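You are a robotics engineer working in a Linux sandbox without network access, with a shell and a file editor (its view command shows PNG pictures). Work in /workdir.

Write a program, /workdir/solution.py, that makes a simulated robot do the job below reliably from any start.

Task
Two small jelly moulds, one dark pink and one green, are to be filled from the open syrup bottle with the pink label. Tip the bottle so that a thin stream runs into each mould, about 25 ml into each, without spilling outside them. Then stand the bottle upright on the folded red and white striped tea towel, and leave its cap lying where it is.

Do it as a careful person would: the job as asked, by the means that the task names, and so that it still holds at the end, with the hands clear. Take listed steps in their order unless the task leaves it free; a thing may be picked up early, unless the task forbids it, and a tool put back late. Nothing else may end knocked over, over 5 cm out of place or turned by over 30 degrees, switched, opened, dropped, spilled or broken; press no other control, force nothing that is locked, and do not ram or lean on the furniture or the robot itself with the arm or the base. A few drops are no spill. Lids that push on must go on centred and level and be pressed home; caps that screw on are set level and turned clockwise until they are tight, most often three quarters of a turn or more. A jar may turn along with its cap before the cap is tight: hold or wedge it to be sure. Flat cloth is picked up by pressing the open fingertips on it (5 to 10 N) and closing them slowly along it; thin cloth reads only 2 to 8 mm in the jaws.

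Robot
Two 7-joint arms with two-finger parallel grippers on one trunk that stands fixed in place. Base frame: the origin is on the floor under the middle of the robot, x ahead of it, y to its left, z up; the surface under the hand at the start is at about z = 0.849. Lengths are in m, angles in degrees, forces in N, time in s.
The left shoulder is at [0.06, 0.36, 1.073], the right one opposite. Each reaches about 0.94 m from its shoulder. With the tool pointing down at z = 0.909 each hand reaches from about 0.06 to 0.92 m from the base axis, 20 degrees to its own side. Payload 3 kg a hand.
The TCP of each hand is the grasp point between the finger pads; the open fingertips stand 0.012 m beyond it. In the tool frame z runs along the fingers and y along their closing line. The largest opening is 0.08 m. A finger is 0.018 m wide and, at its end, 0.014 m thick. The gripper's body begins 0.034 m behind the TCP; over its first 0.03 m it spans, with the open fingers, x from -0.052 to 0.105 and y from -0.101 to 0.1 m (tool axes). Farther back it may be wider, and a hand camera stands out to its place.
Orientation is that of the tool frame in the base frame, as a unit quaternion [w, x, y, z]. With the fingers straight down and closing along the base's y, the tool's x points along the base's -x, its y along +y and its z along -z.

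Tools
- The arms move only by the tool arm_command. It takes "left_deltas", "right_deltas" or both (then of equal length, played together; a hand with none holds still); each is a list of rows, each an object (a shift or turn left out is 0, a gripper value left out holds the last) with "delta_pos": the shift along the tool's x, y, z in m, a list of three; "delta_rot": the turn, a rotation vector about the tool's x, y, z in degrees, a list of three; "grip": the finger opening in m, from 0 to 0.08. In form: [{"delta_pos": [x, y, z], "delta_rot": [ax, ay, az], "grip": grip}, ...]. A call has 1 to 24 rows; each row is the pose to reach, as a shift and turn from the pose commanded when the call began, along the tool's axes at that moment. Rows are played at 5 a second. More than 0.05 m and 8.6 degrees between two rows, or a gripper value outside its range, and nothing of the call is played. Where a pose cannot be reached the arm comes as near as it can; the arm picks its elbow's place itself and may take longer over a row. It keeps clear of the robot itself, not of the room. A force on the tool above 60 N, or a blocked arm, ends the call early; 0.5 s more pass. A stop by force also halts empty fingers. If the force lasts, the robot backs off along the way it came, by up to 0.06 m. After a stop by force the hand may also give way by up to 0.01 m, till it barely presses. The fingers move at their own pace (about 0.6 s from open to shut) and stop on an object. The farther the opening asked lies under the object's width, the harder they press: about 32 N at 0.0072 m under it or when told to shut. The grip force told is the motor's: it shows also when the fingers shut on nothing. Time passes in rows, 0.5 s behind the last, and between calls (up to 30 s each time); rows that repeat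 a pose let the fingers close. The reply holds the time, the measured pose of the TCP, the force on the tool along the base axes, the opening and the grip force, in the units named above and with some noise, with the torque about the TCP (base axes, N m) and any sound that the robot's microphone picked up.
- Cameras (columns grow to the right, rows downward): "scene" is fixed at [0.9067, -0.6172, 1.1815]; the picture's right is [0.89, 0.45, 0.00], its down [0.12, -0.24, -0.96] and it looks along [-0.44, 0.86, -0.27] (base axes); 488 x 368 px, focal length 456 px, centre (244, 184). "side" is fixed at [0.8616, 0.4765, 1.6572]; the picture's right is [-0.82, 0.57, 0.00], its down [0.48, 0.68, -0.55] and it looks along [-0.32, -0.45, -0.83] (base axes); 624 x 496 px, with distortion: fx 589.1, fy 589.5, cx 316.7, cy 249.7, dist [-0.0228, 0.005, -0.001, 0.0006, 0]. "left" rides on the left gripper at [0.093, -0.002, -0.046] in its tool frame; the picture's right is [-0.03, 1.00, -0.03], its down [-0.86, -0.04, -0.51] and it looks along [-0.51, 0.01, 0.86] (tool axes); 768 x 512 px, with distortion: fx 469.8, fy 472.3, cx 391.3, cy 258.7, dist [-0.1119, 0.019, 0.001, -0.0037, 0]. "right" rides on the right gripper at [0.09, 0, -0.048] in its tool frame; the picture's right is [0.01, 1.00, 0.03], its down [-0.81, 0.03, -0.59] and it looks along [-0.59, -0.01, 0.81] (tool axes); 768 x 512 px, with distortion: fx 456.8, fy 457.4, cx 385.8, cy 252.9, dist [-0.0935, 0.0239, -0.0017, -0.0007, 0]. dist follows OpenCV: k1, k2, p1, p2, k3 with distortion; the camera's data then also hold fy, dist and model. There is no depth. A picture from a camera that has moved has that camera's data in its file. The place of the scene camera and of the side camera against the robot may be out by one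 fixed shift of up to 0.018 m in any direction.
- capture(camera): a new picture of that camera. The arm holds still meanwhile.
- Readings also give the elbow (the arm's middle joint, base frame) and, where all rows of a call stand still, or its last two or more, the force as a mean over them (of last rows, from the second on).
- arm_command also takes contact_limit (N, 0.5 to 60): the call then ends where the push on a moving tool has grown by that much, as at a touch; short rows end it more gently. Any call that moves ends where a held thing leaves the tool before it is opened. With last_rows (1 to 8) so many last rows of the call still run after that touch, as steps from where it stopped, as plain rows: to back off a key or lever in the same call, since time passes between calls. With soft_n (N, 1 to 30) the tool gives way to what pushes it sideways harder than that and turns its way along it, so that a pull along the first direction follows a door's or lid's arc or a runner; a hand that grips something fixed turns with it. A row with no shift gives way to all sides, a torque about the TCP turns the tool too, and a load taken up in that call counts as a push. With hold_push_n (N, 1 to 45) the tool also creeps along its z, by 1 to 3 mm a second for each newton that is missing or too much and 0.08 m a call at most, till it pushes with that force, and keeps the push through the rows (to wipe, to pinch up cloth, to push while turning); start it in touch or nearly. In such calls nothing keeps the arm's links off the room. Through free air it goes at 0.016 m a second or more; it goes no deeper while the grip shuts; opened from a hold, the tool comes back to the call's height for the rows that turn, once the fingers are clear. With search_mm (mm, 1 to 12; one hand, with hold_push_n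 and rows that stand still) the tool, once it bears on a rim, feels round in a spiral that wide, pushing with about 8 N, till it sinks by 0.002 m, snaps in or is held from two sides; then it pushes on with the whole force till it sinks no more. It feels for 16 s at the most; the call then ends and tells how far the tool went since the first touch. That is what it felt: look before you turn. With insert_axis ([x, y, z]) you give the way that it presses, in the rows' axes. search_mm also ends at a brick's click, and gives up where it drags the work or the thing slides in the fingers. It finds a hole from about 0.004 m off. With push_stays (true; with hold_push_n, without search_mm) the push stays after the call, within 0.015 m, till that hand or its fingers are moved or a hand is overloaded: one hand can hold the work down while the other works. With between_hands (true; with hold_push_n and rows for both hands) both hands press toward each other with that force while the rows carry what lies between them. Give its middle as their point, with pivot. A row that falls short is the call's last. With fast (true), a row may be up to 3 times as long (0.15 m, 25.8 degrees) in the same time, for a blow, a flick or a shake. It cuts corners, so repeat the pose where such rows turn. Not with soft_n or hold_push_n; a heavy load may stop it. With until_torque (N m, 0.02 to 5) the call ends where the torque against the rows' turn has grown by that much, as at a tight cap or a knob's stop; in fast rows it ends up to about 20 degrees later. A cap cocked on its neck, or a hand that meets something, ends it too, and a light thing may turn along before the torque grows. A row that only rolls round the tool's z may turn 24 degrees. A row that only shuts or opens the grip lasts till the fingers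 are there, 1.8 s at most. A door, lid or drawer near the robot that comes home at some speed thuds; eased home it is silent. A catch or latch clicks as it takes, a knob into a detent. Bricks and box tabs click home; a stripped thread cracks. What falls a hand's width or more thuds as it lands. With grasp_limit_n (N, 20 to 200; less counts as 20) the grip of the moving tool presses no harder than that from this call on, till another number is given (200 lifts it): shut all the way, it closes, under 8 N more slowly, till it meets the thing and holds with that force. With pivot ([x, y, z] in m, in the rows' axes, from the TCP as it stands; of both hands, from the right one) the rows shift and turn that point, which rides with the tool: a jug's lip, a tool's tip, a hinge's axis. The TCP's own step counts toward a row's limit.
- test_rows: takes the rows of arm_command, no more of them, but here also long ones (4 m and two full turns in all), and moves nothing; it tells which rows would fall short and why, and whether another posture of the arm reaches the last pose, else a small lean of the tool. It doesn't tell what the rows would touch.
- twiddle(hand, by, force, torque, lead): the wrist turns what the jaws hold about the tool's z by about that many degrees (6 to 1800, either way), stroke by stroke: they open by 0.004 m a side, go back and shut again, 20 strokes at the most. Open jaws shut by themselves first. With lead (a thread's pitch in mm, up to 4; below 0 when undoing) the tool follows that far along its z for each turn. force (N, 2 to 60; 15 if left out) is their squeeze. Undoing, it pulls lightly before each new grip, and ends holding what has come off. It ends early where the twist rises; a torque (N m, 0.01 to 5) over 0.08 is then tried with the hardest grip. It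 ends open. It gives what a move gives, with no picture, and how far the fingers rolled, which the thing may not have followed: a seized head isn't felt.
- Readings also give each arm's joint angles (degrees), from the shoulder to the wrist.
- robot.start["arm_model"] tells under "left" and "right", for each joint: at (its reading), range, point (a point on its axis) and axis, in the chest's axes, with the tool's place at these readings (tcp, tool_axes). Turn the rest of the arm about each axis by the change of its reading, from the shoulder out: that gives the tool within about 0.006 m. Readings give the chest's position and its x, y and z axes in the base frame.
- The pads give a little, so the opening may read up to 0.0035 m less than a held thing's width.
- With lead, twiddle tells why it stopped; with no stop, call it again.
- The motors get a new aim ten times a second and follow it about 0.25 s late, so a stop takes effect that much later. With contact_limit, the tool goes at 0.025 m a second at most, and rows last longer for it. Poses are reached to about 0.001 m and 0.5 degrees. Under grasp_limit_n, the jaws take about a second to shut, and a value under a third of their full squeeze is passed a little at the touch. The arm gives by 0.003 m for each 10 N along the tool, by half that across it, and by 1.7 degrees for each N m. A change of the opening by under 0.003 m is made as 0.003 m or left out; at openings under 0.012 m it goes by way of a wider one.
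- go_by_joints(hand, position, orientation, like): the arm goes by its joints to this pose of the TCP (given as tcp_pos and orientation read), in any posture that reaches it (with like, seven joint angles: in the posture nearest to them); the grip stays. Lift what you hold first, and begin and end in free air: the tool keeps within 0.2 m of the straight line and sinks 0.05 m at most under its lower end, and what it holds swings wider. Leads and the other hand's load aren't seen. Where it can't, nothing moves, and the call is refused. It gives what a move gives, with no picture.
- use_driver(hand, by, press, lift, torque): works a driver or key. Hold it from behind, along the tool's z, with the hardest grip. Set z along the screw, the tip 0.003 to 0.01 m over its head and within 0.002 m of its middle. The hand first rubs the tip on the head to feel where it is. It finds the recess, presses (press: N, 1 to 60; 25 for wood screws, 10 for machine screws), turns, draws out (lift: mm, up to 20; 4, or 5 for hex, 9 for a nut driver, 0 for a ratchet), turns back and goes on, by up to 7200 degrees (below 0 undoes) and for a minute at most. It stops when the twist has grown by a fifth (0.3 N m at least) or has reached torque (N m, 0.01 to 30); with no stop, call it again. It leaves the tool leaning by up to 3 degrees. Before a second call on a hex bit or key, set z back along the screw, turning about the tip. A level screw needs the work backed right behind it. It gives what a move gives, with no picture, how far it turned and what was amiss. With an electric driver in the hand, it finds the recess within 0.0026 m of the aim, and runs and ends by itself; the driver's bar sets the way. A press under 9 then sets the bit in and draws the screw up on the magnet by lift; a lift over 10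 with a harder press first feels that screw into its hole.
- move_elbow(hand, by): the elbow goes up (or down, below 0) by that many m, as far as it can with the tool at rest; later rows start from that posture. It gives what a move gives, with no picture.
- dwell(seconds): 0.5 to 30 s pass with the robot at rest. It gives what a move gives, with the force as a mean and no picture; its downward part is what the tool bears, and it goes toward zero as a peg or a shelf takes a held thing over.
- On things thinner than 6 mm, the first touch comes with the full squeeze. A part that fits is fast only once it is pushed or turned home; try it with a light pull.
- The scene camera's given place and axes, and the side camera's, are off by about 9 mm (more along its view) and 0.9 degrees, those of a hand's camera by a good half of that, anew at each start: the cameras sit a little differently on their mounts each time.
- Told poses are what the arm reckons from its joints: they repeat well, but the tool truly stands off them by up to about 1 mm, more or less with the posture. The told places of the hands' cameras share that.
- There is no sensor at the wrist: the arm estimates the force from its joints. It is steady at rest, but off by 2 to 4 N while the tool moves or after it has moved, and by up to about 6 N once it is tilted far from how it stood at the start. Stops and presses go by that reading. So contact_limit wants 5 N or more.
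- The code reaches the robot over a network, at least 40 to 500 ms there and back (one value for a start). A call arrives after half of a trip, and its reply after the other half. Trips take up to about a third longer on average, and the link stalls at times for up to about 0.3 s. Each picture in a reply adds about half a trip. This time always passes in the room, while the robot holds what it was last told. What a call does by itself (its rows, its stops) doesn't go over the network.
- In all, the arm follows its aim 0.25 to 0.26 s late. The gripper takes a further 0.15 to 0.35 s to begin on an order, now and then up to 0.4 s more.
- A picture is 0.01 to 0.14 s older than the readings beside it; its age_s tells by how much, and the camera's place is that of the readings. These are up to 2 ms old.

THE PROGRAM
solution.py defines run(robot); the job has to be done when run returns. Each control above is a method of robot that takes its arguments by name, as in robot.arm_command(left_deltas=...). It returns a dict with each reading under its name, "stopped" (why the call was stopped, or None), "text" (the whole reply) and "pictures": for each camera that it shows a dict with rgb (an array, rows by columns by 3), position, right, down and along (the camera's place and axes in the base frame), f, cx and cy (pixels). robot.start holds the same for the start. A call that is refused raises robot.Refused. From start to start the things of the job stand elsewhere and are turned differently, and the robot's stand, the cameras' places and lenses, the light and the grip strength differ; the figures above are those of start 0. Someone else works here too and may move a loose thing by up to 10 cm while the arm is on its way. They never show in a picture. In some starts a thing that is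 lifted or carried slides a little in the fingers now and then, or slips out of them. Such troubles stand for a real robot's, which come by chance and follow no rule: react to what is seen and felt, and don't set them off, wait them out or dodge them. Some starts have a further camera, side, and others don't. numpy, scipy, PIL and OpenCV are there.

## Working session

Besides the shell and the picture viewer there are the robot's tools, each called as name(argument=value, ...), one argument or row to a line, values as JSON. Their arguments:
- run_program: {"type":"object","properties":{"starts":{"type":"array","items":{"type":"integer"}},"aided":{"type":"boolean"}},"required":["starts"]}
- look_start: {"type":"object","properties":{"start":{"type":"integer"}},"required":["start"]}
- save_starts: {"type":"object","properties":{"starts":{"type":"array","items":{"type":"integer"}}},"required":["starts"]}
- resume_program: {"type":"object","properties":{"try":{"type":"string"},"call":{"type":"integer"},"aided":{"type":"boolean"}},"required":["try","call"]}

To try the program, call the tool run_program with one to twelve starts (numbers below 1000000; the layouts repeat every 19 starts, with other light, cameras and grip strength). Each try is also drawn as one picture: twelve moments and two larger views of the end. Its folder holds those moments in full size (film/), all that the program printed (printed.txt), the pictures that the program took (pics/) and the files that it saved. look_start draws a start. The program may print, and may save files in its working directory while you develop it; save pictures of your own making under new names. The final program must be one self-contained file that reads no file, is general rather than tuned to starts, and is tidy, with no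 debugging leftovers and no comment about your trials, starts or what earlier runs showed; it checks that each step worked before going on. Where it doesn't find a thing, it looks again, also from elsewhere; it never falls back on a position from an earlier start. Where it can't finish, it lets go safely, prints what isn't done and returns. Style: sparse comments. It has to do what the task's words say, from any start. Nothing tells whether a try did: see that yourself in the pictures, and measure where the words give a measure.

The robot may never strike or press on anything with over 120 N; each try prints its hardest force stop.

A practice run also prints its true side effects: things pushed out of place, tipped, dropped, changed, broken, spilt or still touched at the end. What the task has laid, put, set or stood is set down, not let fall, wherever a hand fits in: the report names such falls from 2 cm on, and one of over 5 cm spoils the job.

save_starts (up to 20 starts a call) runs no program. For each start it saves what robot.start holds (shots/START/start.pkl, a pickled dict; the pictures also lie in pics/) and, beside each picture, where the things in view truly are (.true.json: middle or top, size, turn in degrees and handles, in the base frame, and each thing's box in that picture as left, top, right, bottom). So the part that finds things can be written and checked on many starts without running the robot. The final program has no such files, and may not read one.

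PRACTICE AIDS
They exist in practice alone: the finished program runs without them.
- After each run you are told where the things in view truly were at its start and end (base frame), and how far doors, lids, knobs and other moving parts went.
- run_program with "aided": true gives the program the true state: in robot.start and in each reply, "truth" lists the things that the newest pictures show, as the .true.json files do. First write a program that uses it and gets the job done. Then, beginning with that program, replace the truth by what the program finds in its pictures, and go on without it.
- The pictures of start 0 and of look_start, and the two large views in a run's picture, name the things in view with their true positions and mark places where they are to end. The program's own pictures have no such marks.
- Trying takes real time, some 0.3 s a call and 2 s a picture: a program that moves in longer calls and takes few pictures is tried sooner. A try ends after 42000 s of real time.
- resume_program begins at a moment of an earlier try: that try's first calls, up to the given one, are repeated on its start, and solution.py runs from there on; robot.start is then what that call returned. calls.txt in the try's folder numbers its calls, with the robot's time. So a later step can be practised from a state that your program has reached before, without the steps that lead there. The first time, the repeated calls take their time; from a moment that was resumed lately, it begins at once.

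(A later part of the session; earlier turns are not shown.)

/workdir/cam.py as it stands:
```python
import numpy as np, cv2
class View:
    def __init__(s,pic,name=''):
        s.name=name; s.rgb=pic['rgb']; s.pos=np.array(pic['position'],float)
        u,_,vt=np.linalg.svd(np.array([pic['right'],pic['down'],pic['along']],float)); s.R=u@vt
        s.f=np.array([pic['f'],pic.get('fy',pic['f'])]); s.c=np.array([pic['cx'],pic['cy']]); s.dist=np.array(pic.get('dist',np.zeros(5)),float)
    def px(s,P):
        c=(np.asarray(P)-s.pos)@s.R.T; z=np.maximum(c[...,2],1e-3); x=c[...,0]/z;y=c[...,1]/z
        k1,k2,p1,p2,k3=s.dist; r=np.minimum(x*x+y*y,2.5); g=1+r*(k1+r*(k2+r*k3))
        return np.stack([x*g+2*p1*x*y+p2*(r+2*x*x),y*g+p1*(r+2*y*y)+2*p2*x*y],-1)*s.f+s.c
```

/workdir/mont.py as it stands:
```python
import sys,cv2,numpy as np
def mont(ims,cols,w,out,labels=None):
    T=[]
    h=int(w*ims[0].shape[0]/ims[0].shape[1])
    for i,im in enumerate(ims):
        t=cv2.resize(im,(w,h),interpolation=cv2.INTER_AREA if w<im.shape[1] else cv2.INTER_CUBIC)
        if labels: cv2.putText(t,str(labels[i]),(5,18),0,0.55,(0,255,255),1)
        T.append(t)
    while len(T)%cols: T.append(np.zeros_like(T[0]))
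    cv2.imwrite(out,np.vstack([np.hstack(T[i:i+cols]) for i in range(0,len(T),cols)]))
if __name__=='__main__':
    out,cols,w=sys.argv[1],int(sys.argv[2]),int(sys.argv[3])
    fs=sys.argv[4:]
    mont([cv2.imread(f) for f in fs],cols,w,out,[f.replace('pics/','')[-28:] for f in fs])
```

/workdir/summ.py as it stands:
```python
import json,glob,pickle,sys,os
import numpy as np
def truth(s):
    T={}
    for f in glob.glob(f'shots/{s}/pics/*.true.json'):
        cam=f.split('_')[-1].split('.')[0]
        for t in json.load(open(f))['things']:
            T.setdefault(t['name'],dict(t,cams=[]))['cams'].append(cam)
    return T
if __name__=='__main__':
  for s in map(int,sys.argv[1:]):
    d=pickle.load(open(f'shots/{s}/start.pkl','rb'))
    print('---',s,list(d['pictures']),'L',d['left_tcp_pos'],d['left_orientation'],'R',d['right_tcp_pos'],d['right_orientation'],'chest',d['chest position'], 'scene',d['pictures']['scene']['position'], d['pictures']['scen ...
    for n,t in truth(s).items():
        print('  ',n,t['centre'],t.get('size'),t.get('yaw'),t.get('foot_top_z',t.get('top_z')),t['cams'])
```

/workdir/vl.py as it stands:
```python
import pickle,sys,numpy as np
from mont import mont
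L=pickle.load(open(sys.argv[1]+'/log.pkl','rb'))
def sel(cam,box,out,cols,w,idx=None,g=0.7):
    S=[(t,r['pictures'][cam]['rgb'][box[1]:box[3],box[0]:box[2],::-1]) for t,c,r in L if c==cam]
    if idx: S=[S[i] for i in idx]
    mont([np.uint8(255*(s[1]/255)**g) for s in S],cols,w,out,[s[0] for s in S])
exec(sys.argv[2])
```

View /workdir/v/a.png

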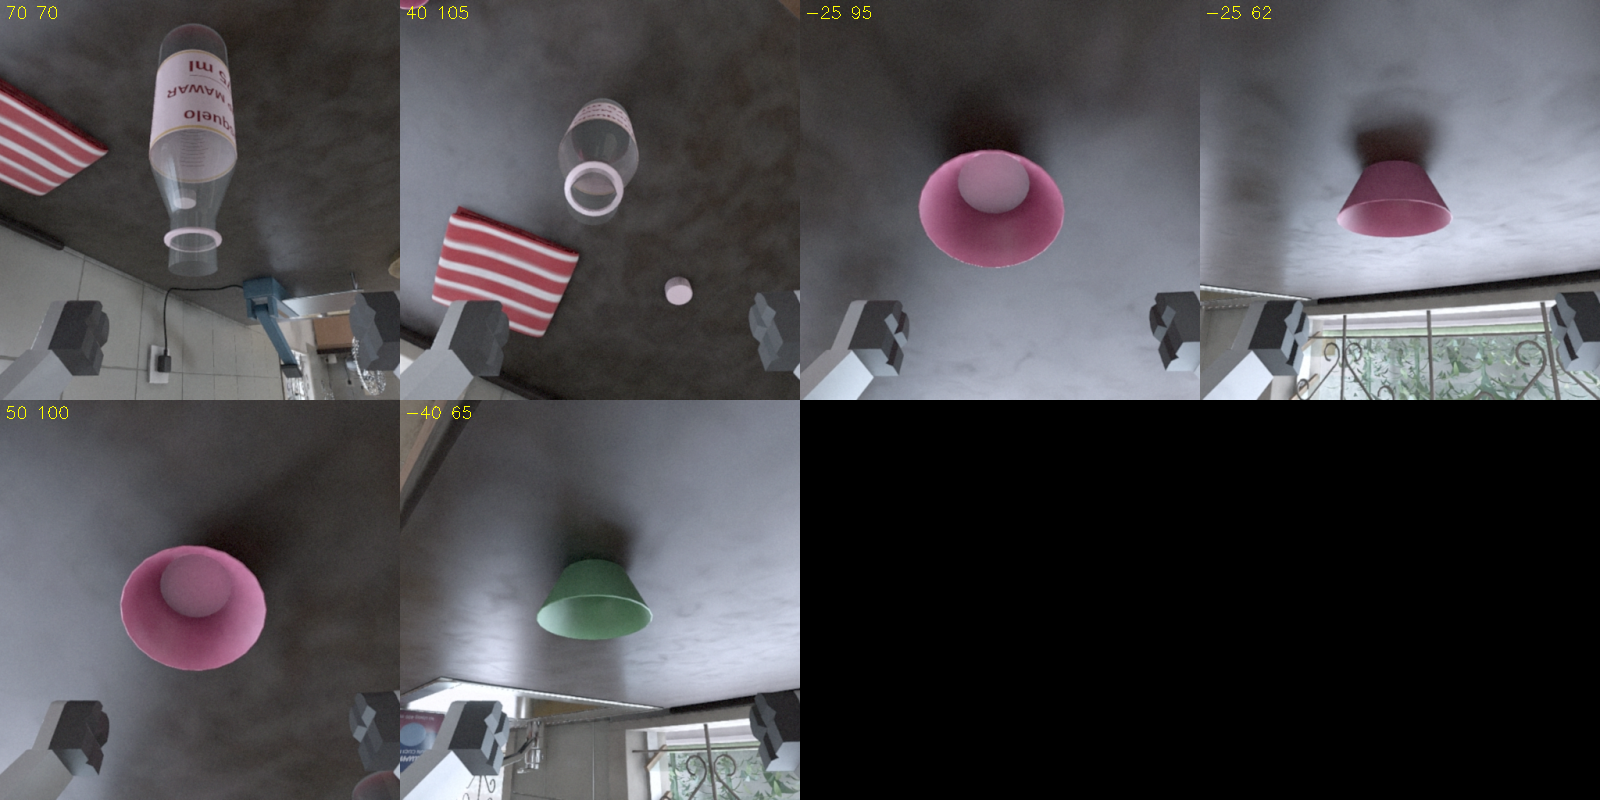

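```bash
cd /workdir; cat > t5.py <<'E'
from cam import *
from scipy.spatial.transform import Rotation as Rot
from scipy.optimize import least_squares
from scipy.ndimage import gaussian_filter1d
import pickle,copy
from mont import mont
np.set_printoptions(precision=4,suppress=True,linewidth=200)
def pics(run): return [View(r['pictures'][c]) for t,c,r in pickle.load(open(f'runs/{run}/log.pkl','rb')) if c=='left']
V=pics('006_start5')+pics('005_start5')+pics('002_start5')[:1]
names=dict(pink=[0.655,0.084,0.869],green=[0.589,-0.097,0.869],bottle=[0.667,0.302,0.869])
uses=[(0,'ring'),(0,'label'),(1,'ring'),(2,'pink'),(2,'floor'),(3,'pink'),(4,'pink'),(4,'floor'),(5,'green'),(6,'label'),(7,'ring'),(7,'label'),(7,'pink'),(7,'green'),(8,'label'),(8,'pink')]
keys='mr mh mb fr fz rr rz1 rz2 lr lz1 lz2'.split()
x=np.r_[np.zeros(6),np.zeros(7),0.03,0.027,0.017,0.0165,0.001,0.0175,0.167,0.169,0.028,0.032,0.115]
def fixed(v,x):
    w=copy.copy(v); w.pos=v.pos+v.R.T@x[:3]; w.R=Rot.from_rotvec(x[3:6]).as_matrix()@v.R; return w
def model(k,x):
    S=dict(zip(keys,x[13:]))
    o={'pink':0,'floor':0,'green':1}.get(k,2); c=np.array(list(names.values())[o])+np.r_[x[6+2*o:8+2*o],x[12]]
    rings={'pink':[(S['mr'],S['mh']),(S['mb'],0)],'floor':[(S['fr'],S['fz'])],'ring':[(S['rr'],S['rz1']),(S['rr'],S['rz2'])],'label':[(S['lr'],S['lz1']),(S['lr'],S['lz2'])]}
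    rings['green']=rings['pink']; a=np.arange(64)*np.pi/32
    return np.vstack([c+np.c_[r*np.cos(a),r*np.sin(a),0*a+z] for r,z in rings[k]])
W={'pink':[1,-1,0],'green':[-1,1,0],'floor':[-1,2,0],'ring':[1,0,0],'label':[2,-1.5,0]}
for reach in (25,25,15,10,6,4,3,2,2):
    obs=[]
    for i,k in uses:
        v=fixed(V[i],x); P=model(k,x); u=v.px(P); h=cv2.convexHull(u.astype(np.float32),returnPoints=False)[:,0]; h=np.r_[h,h[0]]
        d=np.r_[0,np.cumsum(np.linalg.norm(np.diff(u[h],axis=0),axis=1))]; t=np.interp(np.linspace(0,d[-1],80,endpoint=False),d,np.arange(len(h)))
        a,b,f=h[t.astype(int)],h[t.astype(int)+1],(t%1)[:,None]
        p=v.px(P[a]*(1-f)+P[b]*f); n=(u[b]-u[a])[:,::-1]*[1,-1]; n/=np.linalg.norm(n,axis=1)[:,None]; n*=np.sign(((p-p.mean(0))*n).sum(1))[:,None]
        o=np.arange(-reach-2,reach+2.01,0.125); g=(p[:,None]+n[:,None]*o[None,:,None]).astype(np.float32)
        prof=cv2.remap(np.float32(v.rgb@np.array(W[k],float)),g,None,cv2.INTER_CUBIC)
        gr=-gaussian_filter1d(prof,5,axis=1,order=1); j=gr[:,16:-16].argmax(1)+16; e=p+n*o[j][:,None]
        s=gr[np.arange(80),j]; w=np.clip(s/np.percentile(s,70),0,1)
        if k=='floor' and reach>10: w*=0.01
        obs.append((i,k,a,b,f,n,e,w))
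    def res(x,sep=False):
        r=[]
        for i,k,a,b,f,n,e,w in obs:
            P=model(k,x); r.append(w*((fixed(V[i],x).px(P[a]*(1-f)+P[b]*f)-e)*n).sum(1))
        return r if sep else np.r_[np.concatenate(r),x[6:13]/0.0005,x[:3]/0.01]
    x=least_squares(res,x,loss='soft_l1',f_scale=0.5,x_scale=0.001).x
print(x[:13]*1000,dict(zip(keys,np.round(x[13:]*1000,2).tolist())))
print([(u,round(float(np.median(abs(r))),2)) for u,r in zip(uses,res(x,1))])
np.save('x5.npy',x)
# rectified section through the bottle axis
v=fixed(V[0],x); c=np.array(names['bottle'])+np.r_[x[10:12],x[12]]; d=c-v.pos; s=np.cross(d,[0,0,1]); s/=np.linalg.norm(s)
im=cv2.resize(np.uint8(255*(v.rgb[:,:,::-1]/255)**0.6),None,fx=4,fy=4,interpolation=cv2.INTER_CUBIC)
a=np.arange(64)*np.pi/32
for r,z in [(0.0137,0.188),(0.0137,0.157),(0.027,0.118),(0.027,0.003)]:
    for p in v.px(c+np.c_[r*np.cos(a),r*np.sin(a),0*a+z])[::2]: cv2.circle(im,tuple(np.int32(p*4+2)),1,(0,255,255),-1)
cv2.imwrite('v/a.png',np.rot90(im[80:1480,1230:1770]))
E
python3 t5.py
```

```text
[ 3.1347 -0.8287 -2.6052 -9.1939 -2.6177 -5.6076 -0.251   0.8248  0.5923  0.4708  0.1947  0.3459 -1.0425] {'mr': 29.75, 'mh': 26.36, 'mb': 17.68, 'fr': 16.98, 'fz': 1.36, 'rr': 15.93, 'rz1': 170.96, 'rz2': 172.22, 'lr': 28.43, 'lz1': 38.51, 'lz2': 114.47}
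[((0, 'ring'), 0.17), ((0, 'label'), 0.18), ((1, 'ring'), 0.13), ((2, 'pink'), 0.25), ((2, 'floor'), 0.23), ((3, 'pink'), 0.21), ((4, 'pink'), 0.24), ((4, 'floor'), 0.33), ((5, 'green'), 0.24), ((6, 'label'), 0.22), ((7, 'ring'), 0.13), ((7, 'label'), 0.12), ((7, 'pink'), 0.17), ((7, 'green'), 0.25), ((8, 'label'), 0.3), ((8, 'pink'), 0.19)]
```

View /workdir/v/a.png

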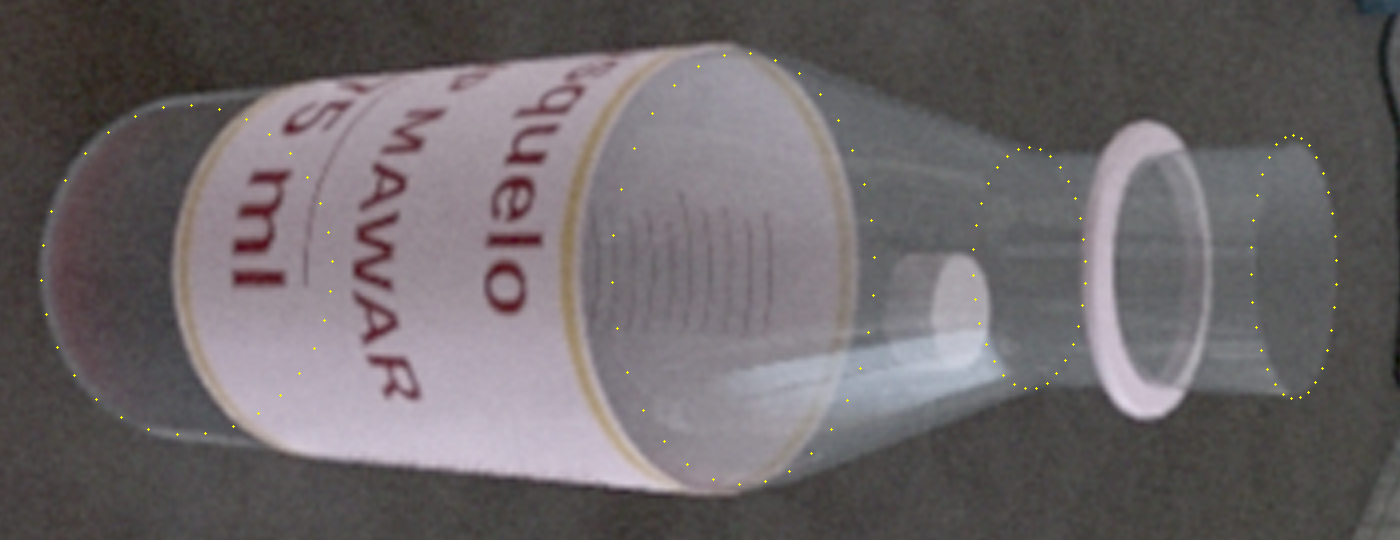

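```bash
cd /workdir
cat > t6.py <<'E'
import numpy as np
z=np.arange(1,188,0.25); r=np.interp(z,[0,115,122,150,158,188],[27.3,27.3,26,14.5,12.2,12.2])
def vol(t,level):
    c,s=np.cos(np.radians(t)),np.sin(np.radians(t))
    u=np.clip((level-z*c)/s/r,-1,1); a=r*r*(np.pi/2+np.arcsin(u)+u*np.sqrt(1-u*u))
    return (a*(z<(160 if t>90 else 190))).sum()*0.25/1000
for t in (60,70,75,80,84,86,88,89,90,91,92,94,96,98,100,102,105,108,112):
    c,s=np.cos(np.radians(t)),np.sin(np.radians(t))
    w=(z*c-r*s)[z>120].max()
    print(t,[round(vol(t,w+h),1) for h in (0,1.5,3,4.5)])
for h in (5,10,14,16,17,17.6,18,19,20,25.3):
    R=17+12*h/25.3; print(h,round(np.pi*h/3*(289+17*R+R*R)/1000,1),end=' | ')
E
python3 t6.py | sed 's/np.float64//g'
```

```text
60 [(327.2), (329.3), (331.0), (332.3)]
70 [(304.6), (309.8), (314.6), (319.2)]
75 [(277.3), (285.0), (292.4), (299.3)]
80 [(221.8), (233.4), (244.9), (256.1)]
84 [(160.7), (173.0), (185.5), (198.1)]
86 [(129.2), (141.4), (153.9), (166.6)]
88 [(98.4), (110.1), (122.3), (134.8)]
89 [(83.6), (94.9), (106.8), (119.1)]
90 [(69.3), (80.2), (91.7), (103.7)]
91 [(59.2), (69.4), (80.1), (91.1)]
92 [(49.5), (59.3), (69.7), (80.4)]
94 [(32.1), (40.9), (50.3), (60.2)]
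96 [(18.7), (25.6), (33.6), (42.4)]
98 [(11.2), (16.1), (21.9), (28.6)]
100 [(6.9), (10.5), (14.9), (20.1)]
102 [(4.2), (7.0), (10.4), (14.5)]
105 [(1.7), (3.6), (6.1), (9.2)]
108 [(0.6), (1.9), (3.8), (6.3)]
112 [(0.1), (1.0), (2.4), (4.4)]
5 5.2 | 10 11.8 | 14 18.3 | 16 22.0 | 17 23.9 | 17.6 25.1 | 18 25.9 | 19 28.0 | 20 30.2 | 25.3 43.0 | 
```

```bash
cd /workdir; python3 vl.py runs/004_start5 "sel('left',(250,0,762,512),'v/a.png',5,400,[2,5,8,11,12],0.55)"; python3 - <<'E'
import pickle,numpy as np,cv2
L=pickle.load(open('runs/004_start5/log.pkl','rb'))
S=[(t,r) for t,c,r in L if c=='left']
for t,r in S:
    p=r['pictures']['left']; print(t,p['position'],p['along'],p['age_s'],[k for k in r if k!='pictures'],r['text'])
E
```

```text
92 0 [0.6325 0.087  0.9712] [ 0.648   0.4969 -0.5773] 0.031 ['stopped', 'text', 'taken', 'truth'] taken
92 3 [0.6325 0.087  0.9712] [ 0.648   0.4969 -0.5773] 0.027 ['stopped', 'text', 'taken', 'truth'] taken
92 11 [0.6325 0.087  0.9712] [ 0.648   0.4969 -0.5773] 0.017 ['stopped', 'text', 'taken', 'truth'] taken
94 0 [0.6323 0.0853 0.9719] [ 0.6514  0.5123 -0.5596] 0.041 ['stopped', 'text', 'taken', 'truth'] taken
94 3 [0.6323 0.0853 0.9719] [ 0.6514  0.5123 -0.5596] 0.04 ['stopped', 'text', 'taken', 'truth'] taken
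94 11 [0.6323 0.0853 0.9719] [ 0.6514  0.5124 -0.5595] 0.044 ['stopped', 'text', 'taken', 'truth'] taken
96 0 [0.631  0.0837 0.971 ] [ 0.6606  0.5316 -0.5301] 0.035 ['stopped', 'text', 'taken', 'truth'] taken
96 3 [0.631  0.0837 0.971 ] [ 0.6605  0.5316 -0.5301] 0.018 ['stopped', 'text', 'taken', 'truth'] taken
96 11 [0.631  0.0837 0.971 ] [ 0.6606  0.5317 -0.53  ] 0.018 ['stopped', 'text', 'taken', 'truth'] taken
98 0 [0.6311 0.082  0.9712] [ 0.6631  0.5477 -0.5103] 0.049 ['stopped', 'text', 'taken', 'truth'] taken
98 3 [0.6311 0.082  0.9712] [ 0.6631  0.5477 -0.5103] 0.024 ['stopped', 'text', 'taken', 'truth'] taken
98 11 [0.6311 0.082  0.9712] [ 0.6631  0.5477 -0.5103] 0.018 ['stopped', 'text', 'taken', 'truth'] taken
end [0.6442 0.1289 1.0732] [ 0.4631 -0.1815 -0.8676] 0.021 ['stopped', 'text', 'taken', 'truth'] taken
```

View /workdir/v/a.png

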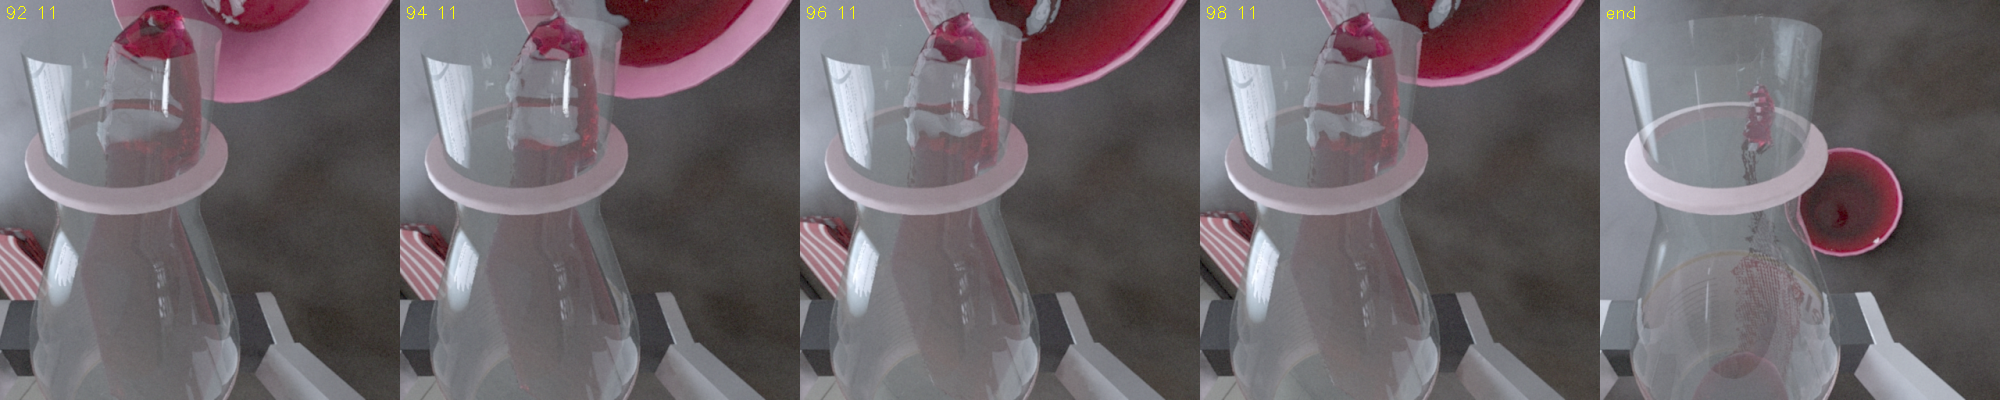

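save_starts(
  starts=[20,21,22,23,24,25,26,27,28,29,30,31,32,33,34,35,36,37,38,39],
)

```text
shots/20: start.pkl, pics/000_scene.true.json, pics/000_right.true.json, pics/000_left.true.json, pics/000_side.true.json
shots/21: start.pkl, pics/000_scene.true.json, pics/000_right.true.json, pics/000_left.true.json, pics/000_side.true.json
shots/22: start.pkl, pics/000_scene.true.json, pics/000_right.true.json, pics/000_left.true.json, pics/000_side.true.json
shots/23: start.pkl, pics/000_scene.true.json, pics/000_right.true.json, pics/000_left.true.json, pics/000_side.true.json
shots/24: start.pkl, pics/000_scene.true.json, pics/000_right.true.json, pics/000_left.true.json, pics/000_side.true.json
shots/25: start.pkl, pics/000_scene.true.json, pics/000_right.true.json, pics/000_left.true.json, pics/000_side.true.json
shots/26: start.pkl, pics/000_scene.true.json, pics/000_right.true.json, pics/000_left.true.json, pics/000_side.true.json
shots/27: start.pkl, pics/000_scene.true.json, pics/000_right.true.json, pics/000_left.true.json, pics/000_side.true.json
shots/28: start.pkl, pics/000_scene.true.json, pics/000_right.true.json, pics/000_left.true.json, pics/000_side.true.json
shots/29: start.pkl, pics/000_scene.true.json, pics/000_right.true.json, pics/000_left.true.json, pics/000_side.true.json
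shots/30: start.pkl, pics/000_scene.true.json, pics/000_right.true.json, pics/000_left.true.json, pics/000_side.true.json
shots/31: start.pkl, pics/000_scene.true.json, pics/000_right.true.json, pics/000_left.true.json, pics/000_side.true.json
shots/32: start.pkl, pics/000_scene.true.json, pics/000_right.true.json, pics/000_left.true.json, pics/000_side.true.json
shots/33: start.pkl, pics/000_scene.true.json, pics/000_right.true.json, pics/000_left.true.json, pics/000_side.true.json
shots/34: start.pkl, pics/000_scene.true.json, pics/000_right.true.json, pics/000_left.true.json, pics/000_side.true.json
shots/35: start.pkl, pics/000_scene.true.json, pics/000_right.true.json, pics/000_left.true.json, pics/000_side.true.json
shots/36: start.pkl, pics/000_scene.true.json, pics/000_right.true.json, pics/000_left.true.json, pics/000_side.true.json
shots/37: start.pkl, pics/000_scene.true.json, pics/000_right.true.json, pics/000_left.true.json, pics/000_side.true.json
shots/38: start.pkl, pics/000_scene.true.json, pics/000_right.true.json, pics/000_left.true.json, pics/000_side.true.json
shots/39: start.pkl, pics/000_scene.true.json, pics/000_right.true.json, pics/000_left.true.json, pics/000_side.true.json
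```

save_starts(
  starts=[40,41,42,43,44,45,46,47,48,49,50,51,52,53,54,55,56,57,58,59],
)

```text
shots/40: start.pkl, pics/000_scene.true.json, pics/000_right.true.json, pics/000_left.true.json, pics/000_side.true.json
shots/41: start.pkl, pics/000_scene.true.json, pics/000_right.true.json, pics/000_left.true.json, pics/000_side.true.json
shots/42: start.pkl, pics/000_scene.true.json, pics/000_right.true.json, pics/000_left.true.json, pics/000_side.true.json
shots/43: start.pkl, pics/000_scene.true.json, pics/000_right.true.json, pics/000_left.true.json, pics/000_side.true.json
shots/44: start.pkl, pics/000_scene.true.json, pics/000_right.true.json, pics/000_left.true.json, pics/000_side.true.json
shots/45: start.pkl, pics/000_scene.true.json, pics/000_right.true.json, pics/000_left.true.json, pics/000_side.true.json
shots/46: start.pkl, pics/000_scene.true.json, pics/000_right.true.json, pics/000_left.true.json, pics/000_side.true.json
shots/47: start.pkl, pics/000_scene.true.json, pics/000_right.true.json, pics/000_left.true.json, pics/000_side.true.json
shots/48: start.pkl, pics/000_scene.true.json, pics/000_right.true.json, pics/000_left.true.json, pics/000_side.true.json
shots/49: start.pkl, pics/000_scene.true.json, pics/000_right.true.json, pics/000_left.true.json, pics/000_side.true.json
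shots/50: start.pkl, pics/000_scene.true.json, pics/000_right.true.json, pics/000_left.true.json, pics/000_side.true.json
shots/51: start.pkl, pics/000_scene.true.json, pics/000_right.true.json, pics/000_left.true.json, pics/000_side.true.json
shots/52: start.pkl, pics/000_scene.true.json, pics/000_right.true.json, pics/000_left.true.json, pics/000_side.true.json
shots/53: start.pkl, pics/000_scene.true.json, pics/000_right.true.json, pics/000_left.true.json, pics/000_side.true.json
shots/54: start.pkl, pics/000_scene.true.json, pics/000_right.true.json, pics/000_left.true.json, pics/000_side.true.json
shots/55: start.pkl, pics/000_scene.true.json, pics/000_right.true.json, pics/000_left.true.json, pics/000_side.true.json
shots/56: start.pkl, pics/000_scene.true.json, pics/000_right.true.json, pics/000_left.true.json, pics/000_side.true.json
shots/57: start.pkl, pics/000_scene.true.json, pics/000_right.true.json, pics/000_left.true.json, pics/000_side.true.json
shots/58: start.pkl, pics/000_scene.true.json, pics/000_right.true.json, pics/000_left.true.json, pics/000_side.true.json
shots/59: start.pkl, pics/000_scene.true.json, pics/000_right.true.json, pics/000_left.true.json, pics/000_side.true.json
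```

```bash
cd /workdir; cat > t7.py <<'E'
from cam import *
import pickle
from summ import truth
from mont import mont
np.set_printoptions(precision=2,suppress=True,linewidth=200)
S={};ims=[]
for s in range(60):
    d=pickle.load(open(f'shots/{s}/start.pkl','rb')); T=truth(s); T0=truth(s%19)
    for n in ('table rose syrup bottle','pink jelly mould','folded tea towel'):
        if np.abs(np.array(T[n]['centre'])-T0[n]['centre']).max()>0.002: print('differs',s,n)
    for c in ('left','right'):
        v=View(d['pictures'][c]); im=cv2.GaussianBlur(v.rgb,(0,0),1).astype(float)
        for n,dz,r in (('pink jelly mould',0.013,0.015),('green jelly mould',0.013,0.015),('folded tea towel',0.007,0.04)):
            g=np.stack(np.meshgrid(*[np.linspace(-r,r,15)]*2,[dz]),-1).reshape(-1,3)+T[n]['centre']
            u=v.px(g)
            if (u<2).any() or (u>[765,400]).any(): continue
            col=im[u[:,1].astype(int),u[:,0].astype(int)]; l=np.log(col+6); a=l[:,0]-l[:,1]; b=l[:,2]-l[:,1]
            k=a>np.percentile(a,50) if 'towel' in n else a>-9
            S.setdefault(n,[]).append([np.median(a[k]),np.median(b[k]),np.median(b[k]/a[k]),np.median(col[k,0]),np.median(col[k,1])])
        l=np.log(im[::4,::4]+6); S.setdefault('bg',[]).append([np.median(l[...,0]-l[...,1]),np.median(l[...,2]-l[...,1]),0,np.median(im[...,0]),np.percentile(im[...,1],90)])
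for n,v in S.items(): print(n,len(v)); print(np.percentile(v,[0,5,50,95,100],axis=0).T)
E
python3 t7.py; ls shots/*/pics/000_side.png | wc -l
```

```text
pink jelly mould 84
[[  0.06   0.4    0.66   0.81   0.86]
 [ -0.05   0.06   0.18   0.29   0.33]
 [ -0.53   0.11   0.29   0.44   0.56]
 [ 67.    69.45  90.5  122.   148.  ]
 [ 28.    32.15  45.    67.    97.  ]]
green jelly mould 65
[[-0.52 -0.49 -0.4  -0.26 -0.2 ]
 [-0.44 -0.35 -0.24 -0.11 -0.06]
 [ 0.27  0.38  0.6   0.92  0.96]
 [29.   31.2  45.   60.4  66.  ]
 [46.   50.2  68.   85.   88.  ]]
bg 120
[[ -0.1   -0.03   0.06   0.14   0.23]
 [ -0.25  -0.15  -0.03   0.06   0.09]
 [  0.     0.     0.     0.     0.  ]
 [ 36.    42.    54.    71.    78.  ]
 [ 91.    98.   116.5  145.25 177.  ]]
folded tea towel 60
[[  0.6    0.65   0.83   0.98   1.09]
 [ -0.39  -0.22   0.02   0.19   0.26]
 [ -0.45  -0.3    0.02   0.2    0.33]
 [ 94.   102.   126.   151.05 170.  ]
 [ 38.    40.95  53.    68.05  78.  ]]
60/workdir/t7.py:19: RuntimeWarning: divide by zero encountered in divide
  S.setdefault(n,[]).append([np.median(a[k]),np.median(b[k]),np.median(b[k]/a[k]),np.median(col[k,0]),np.median(col[k,1])])
```

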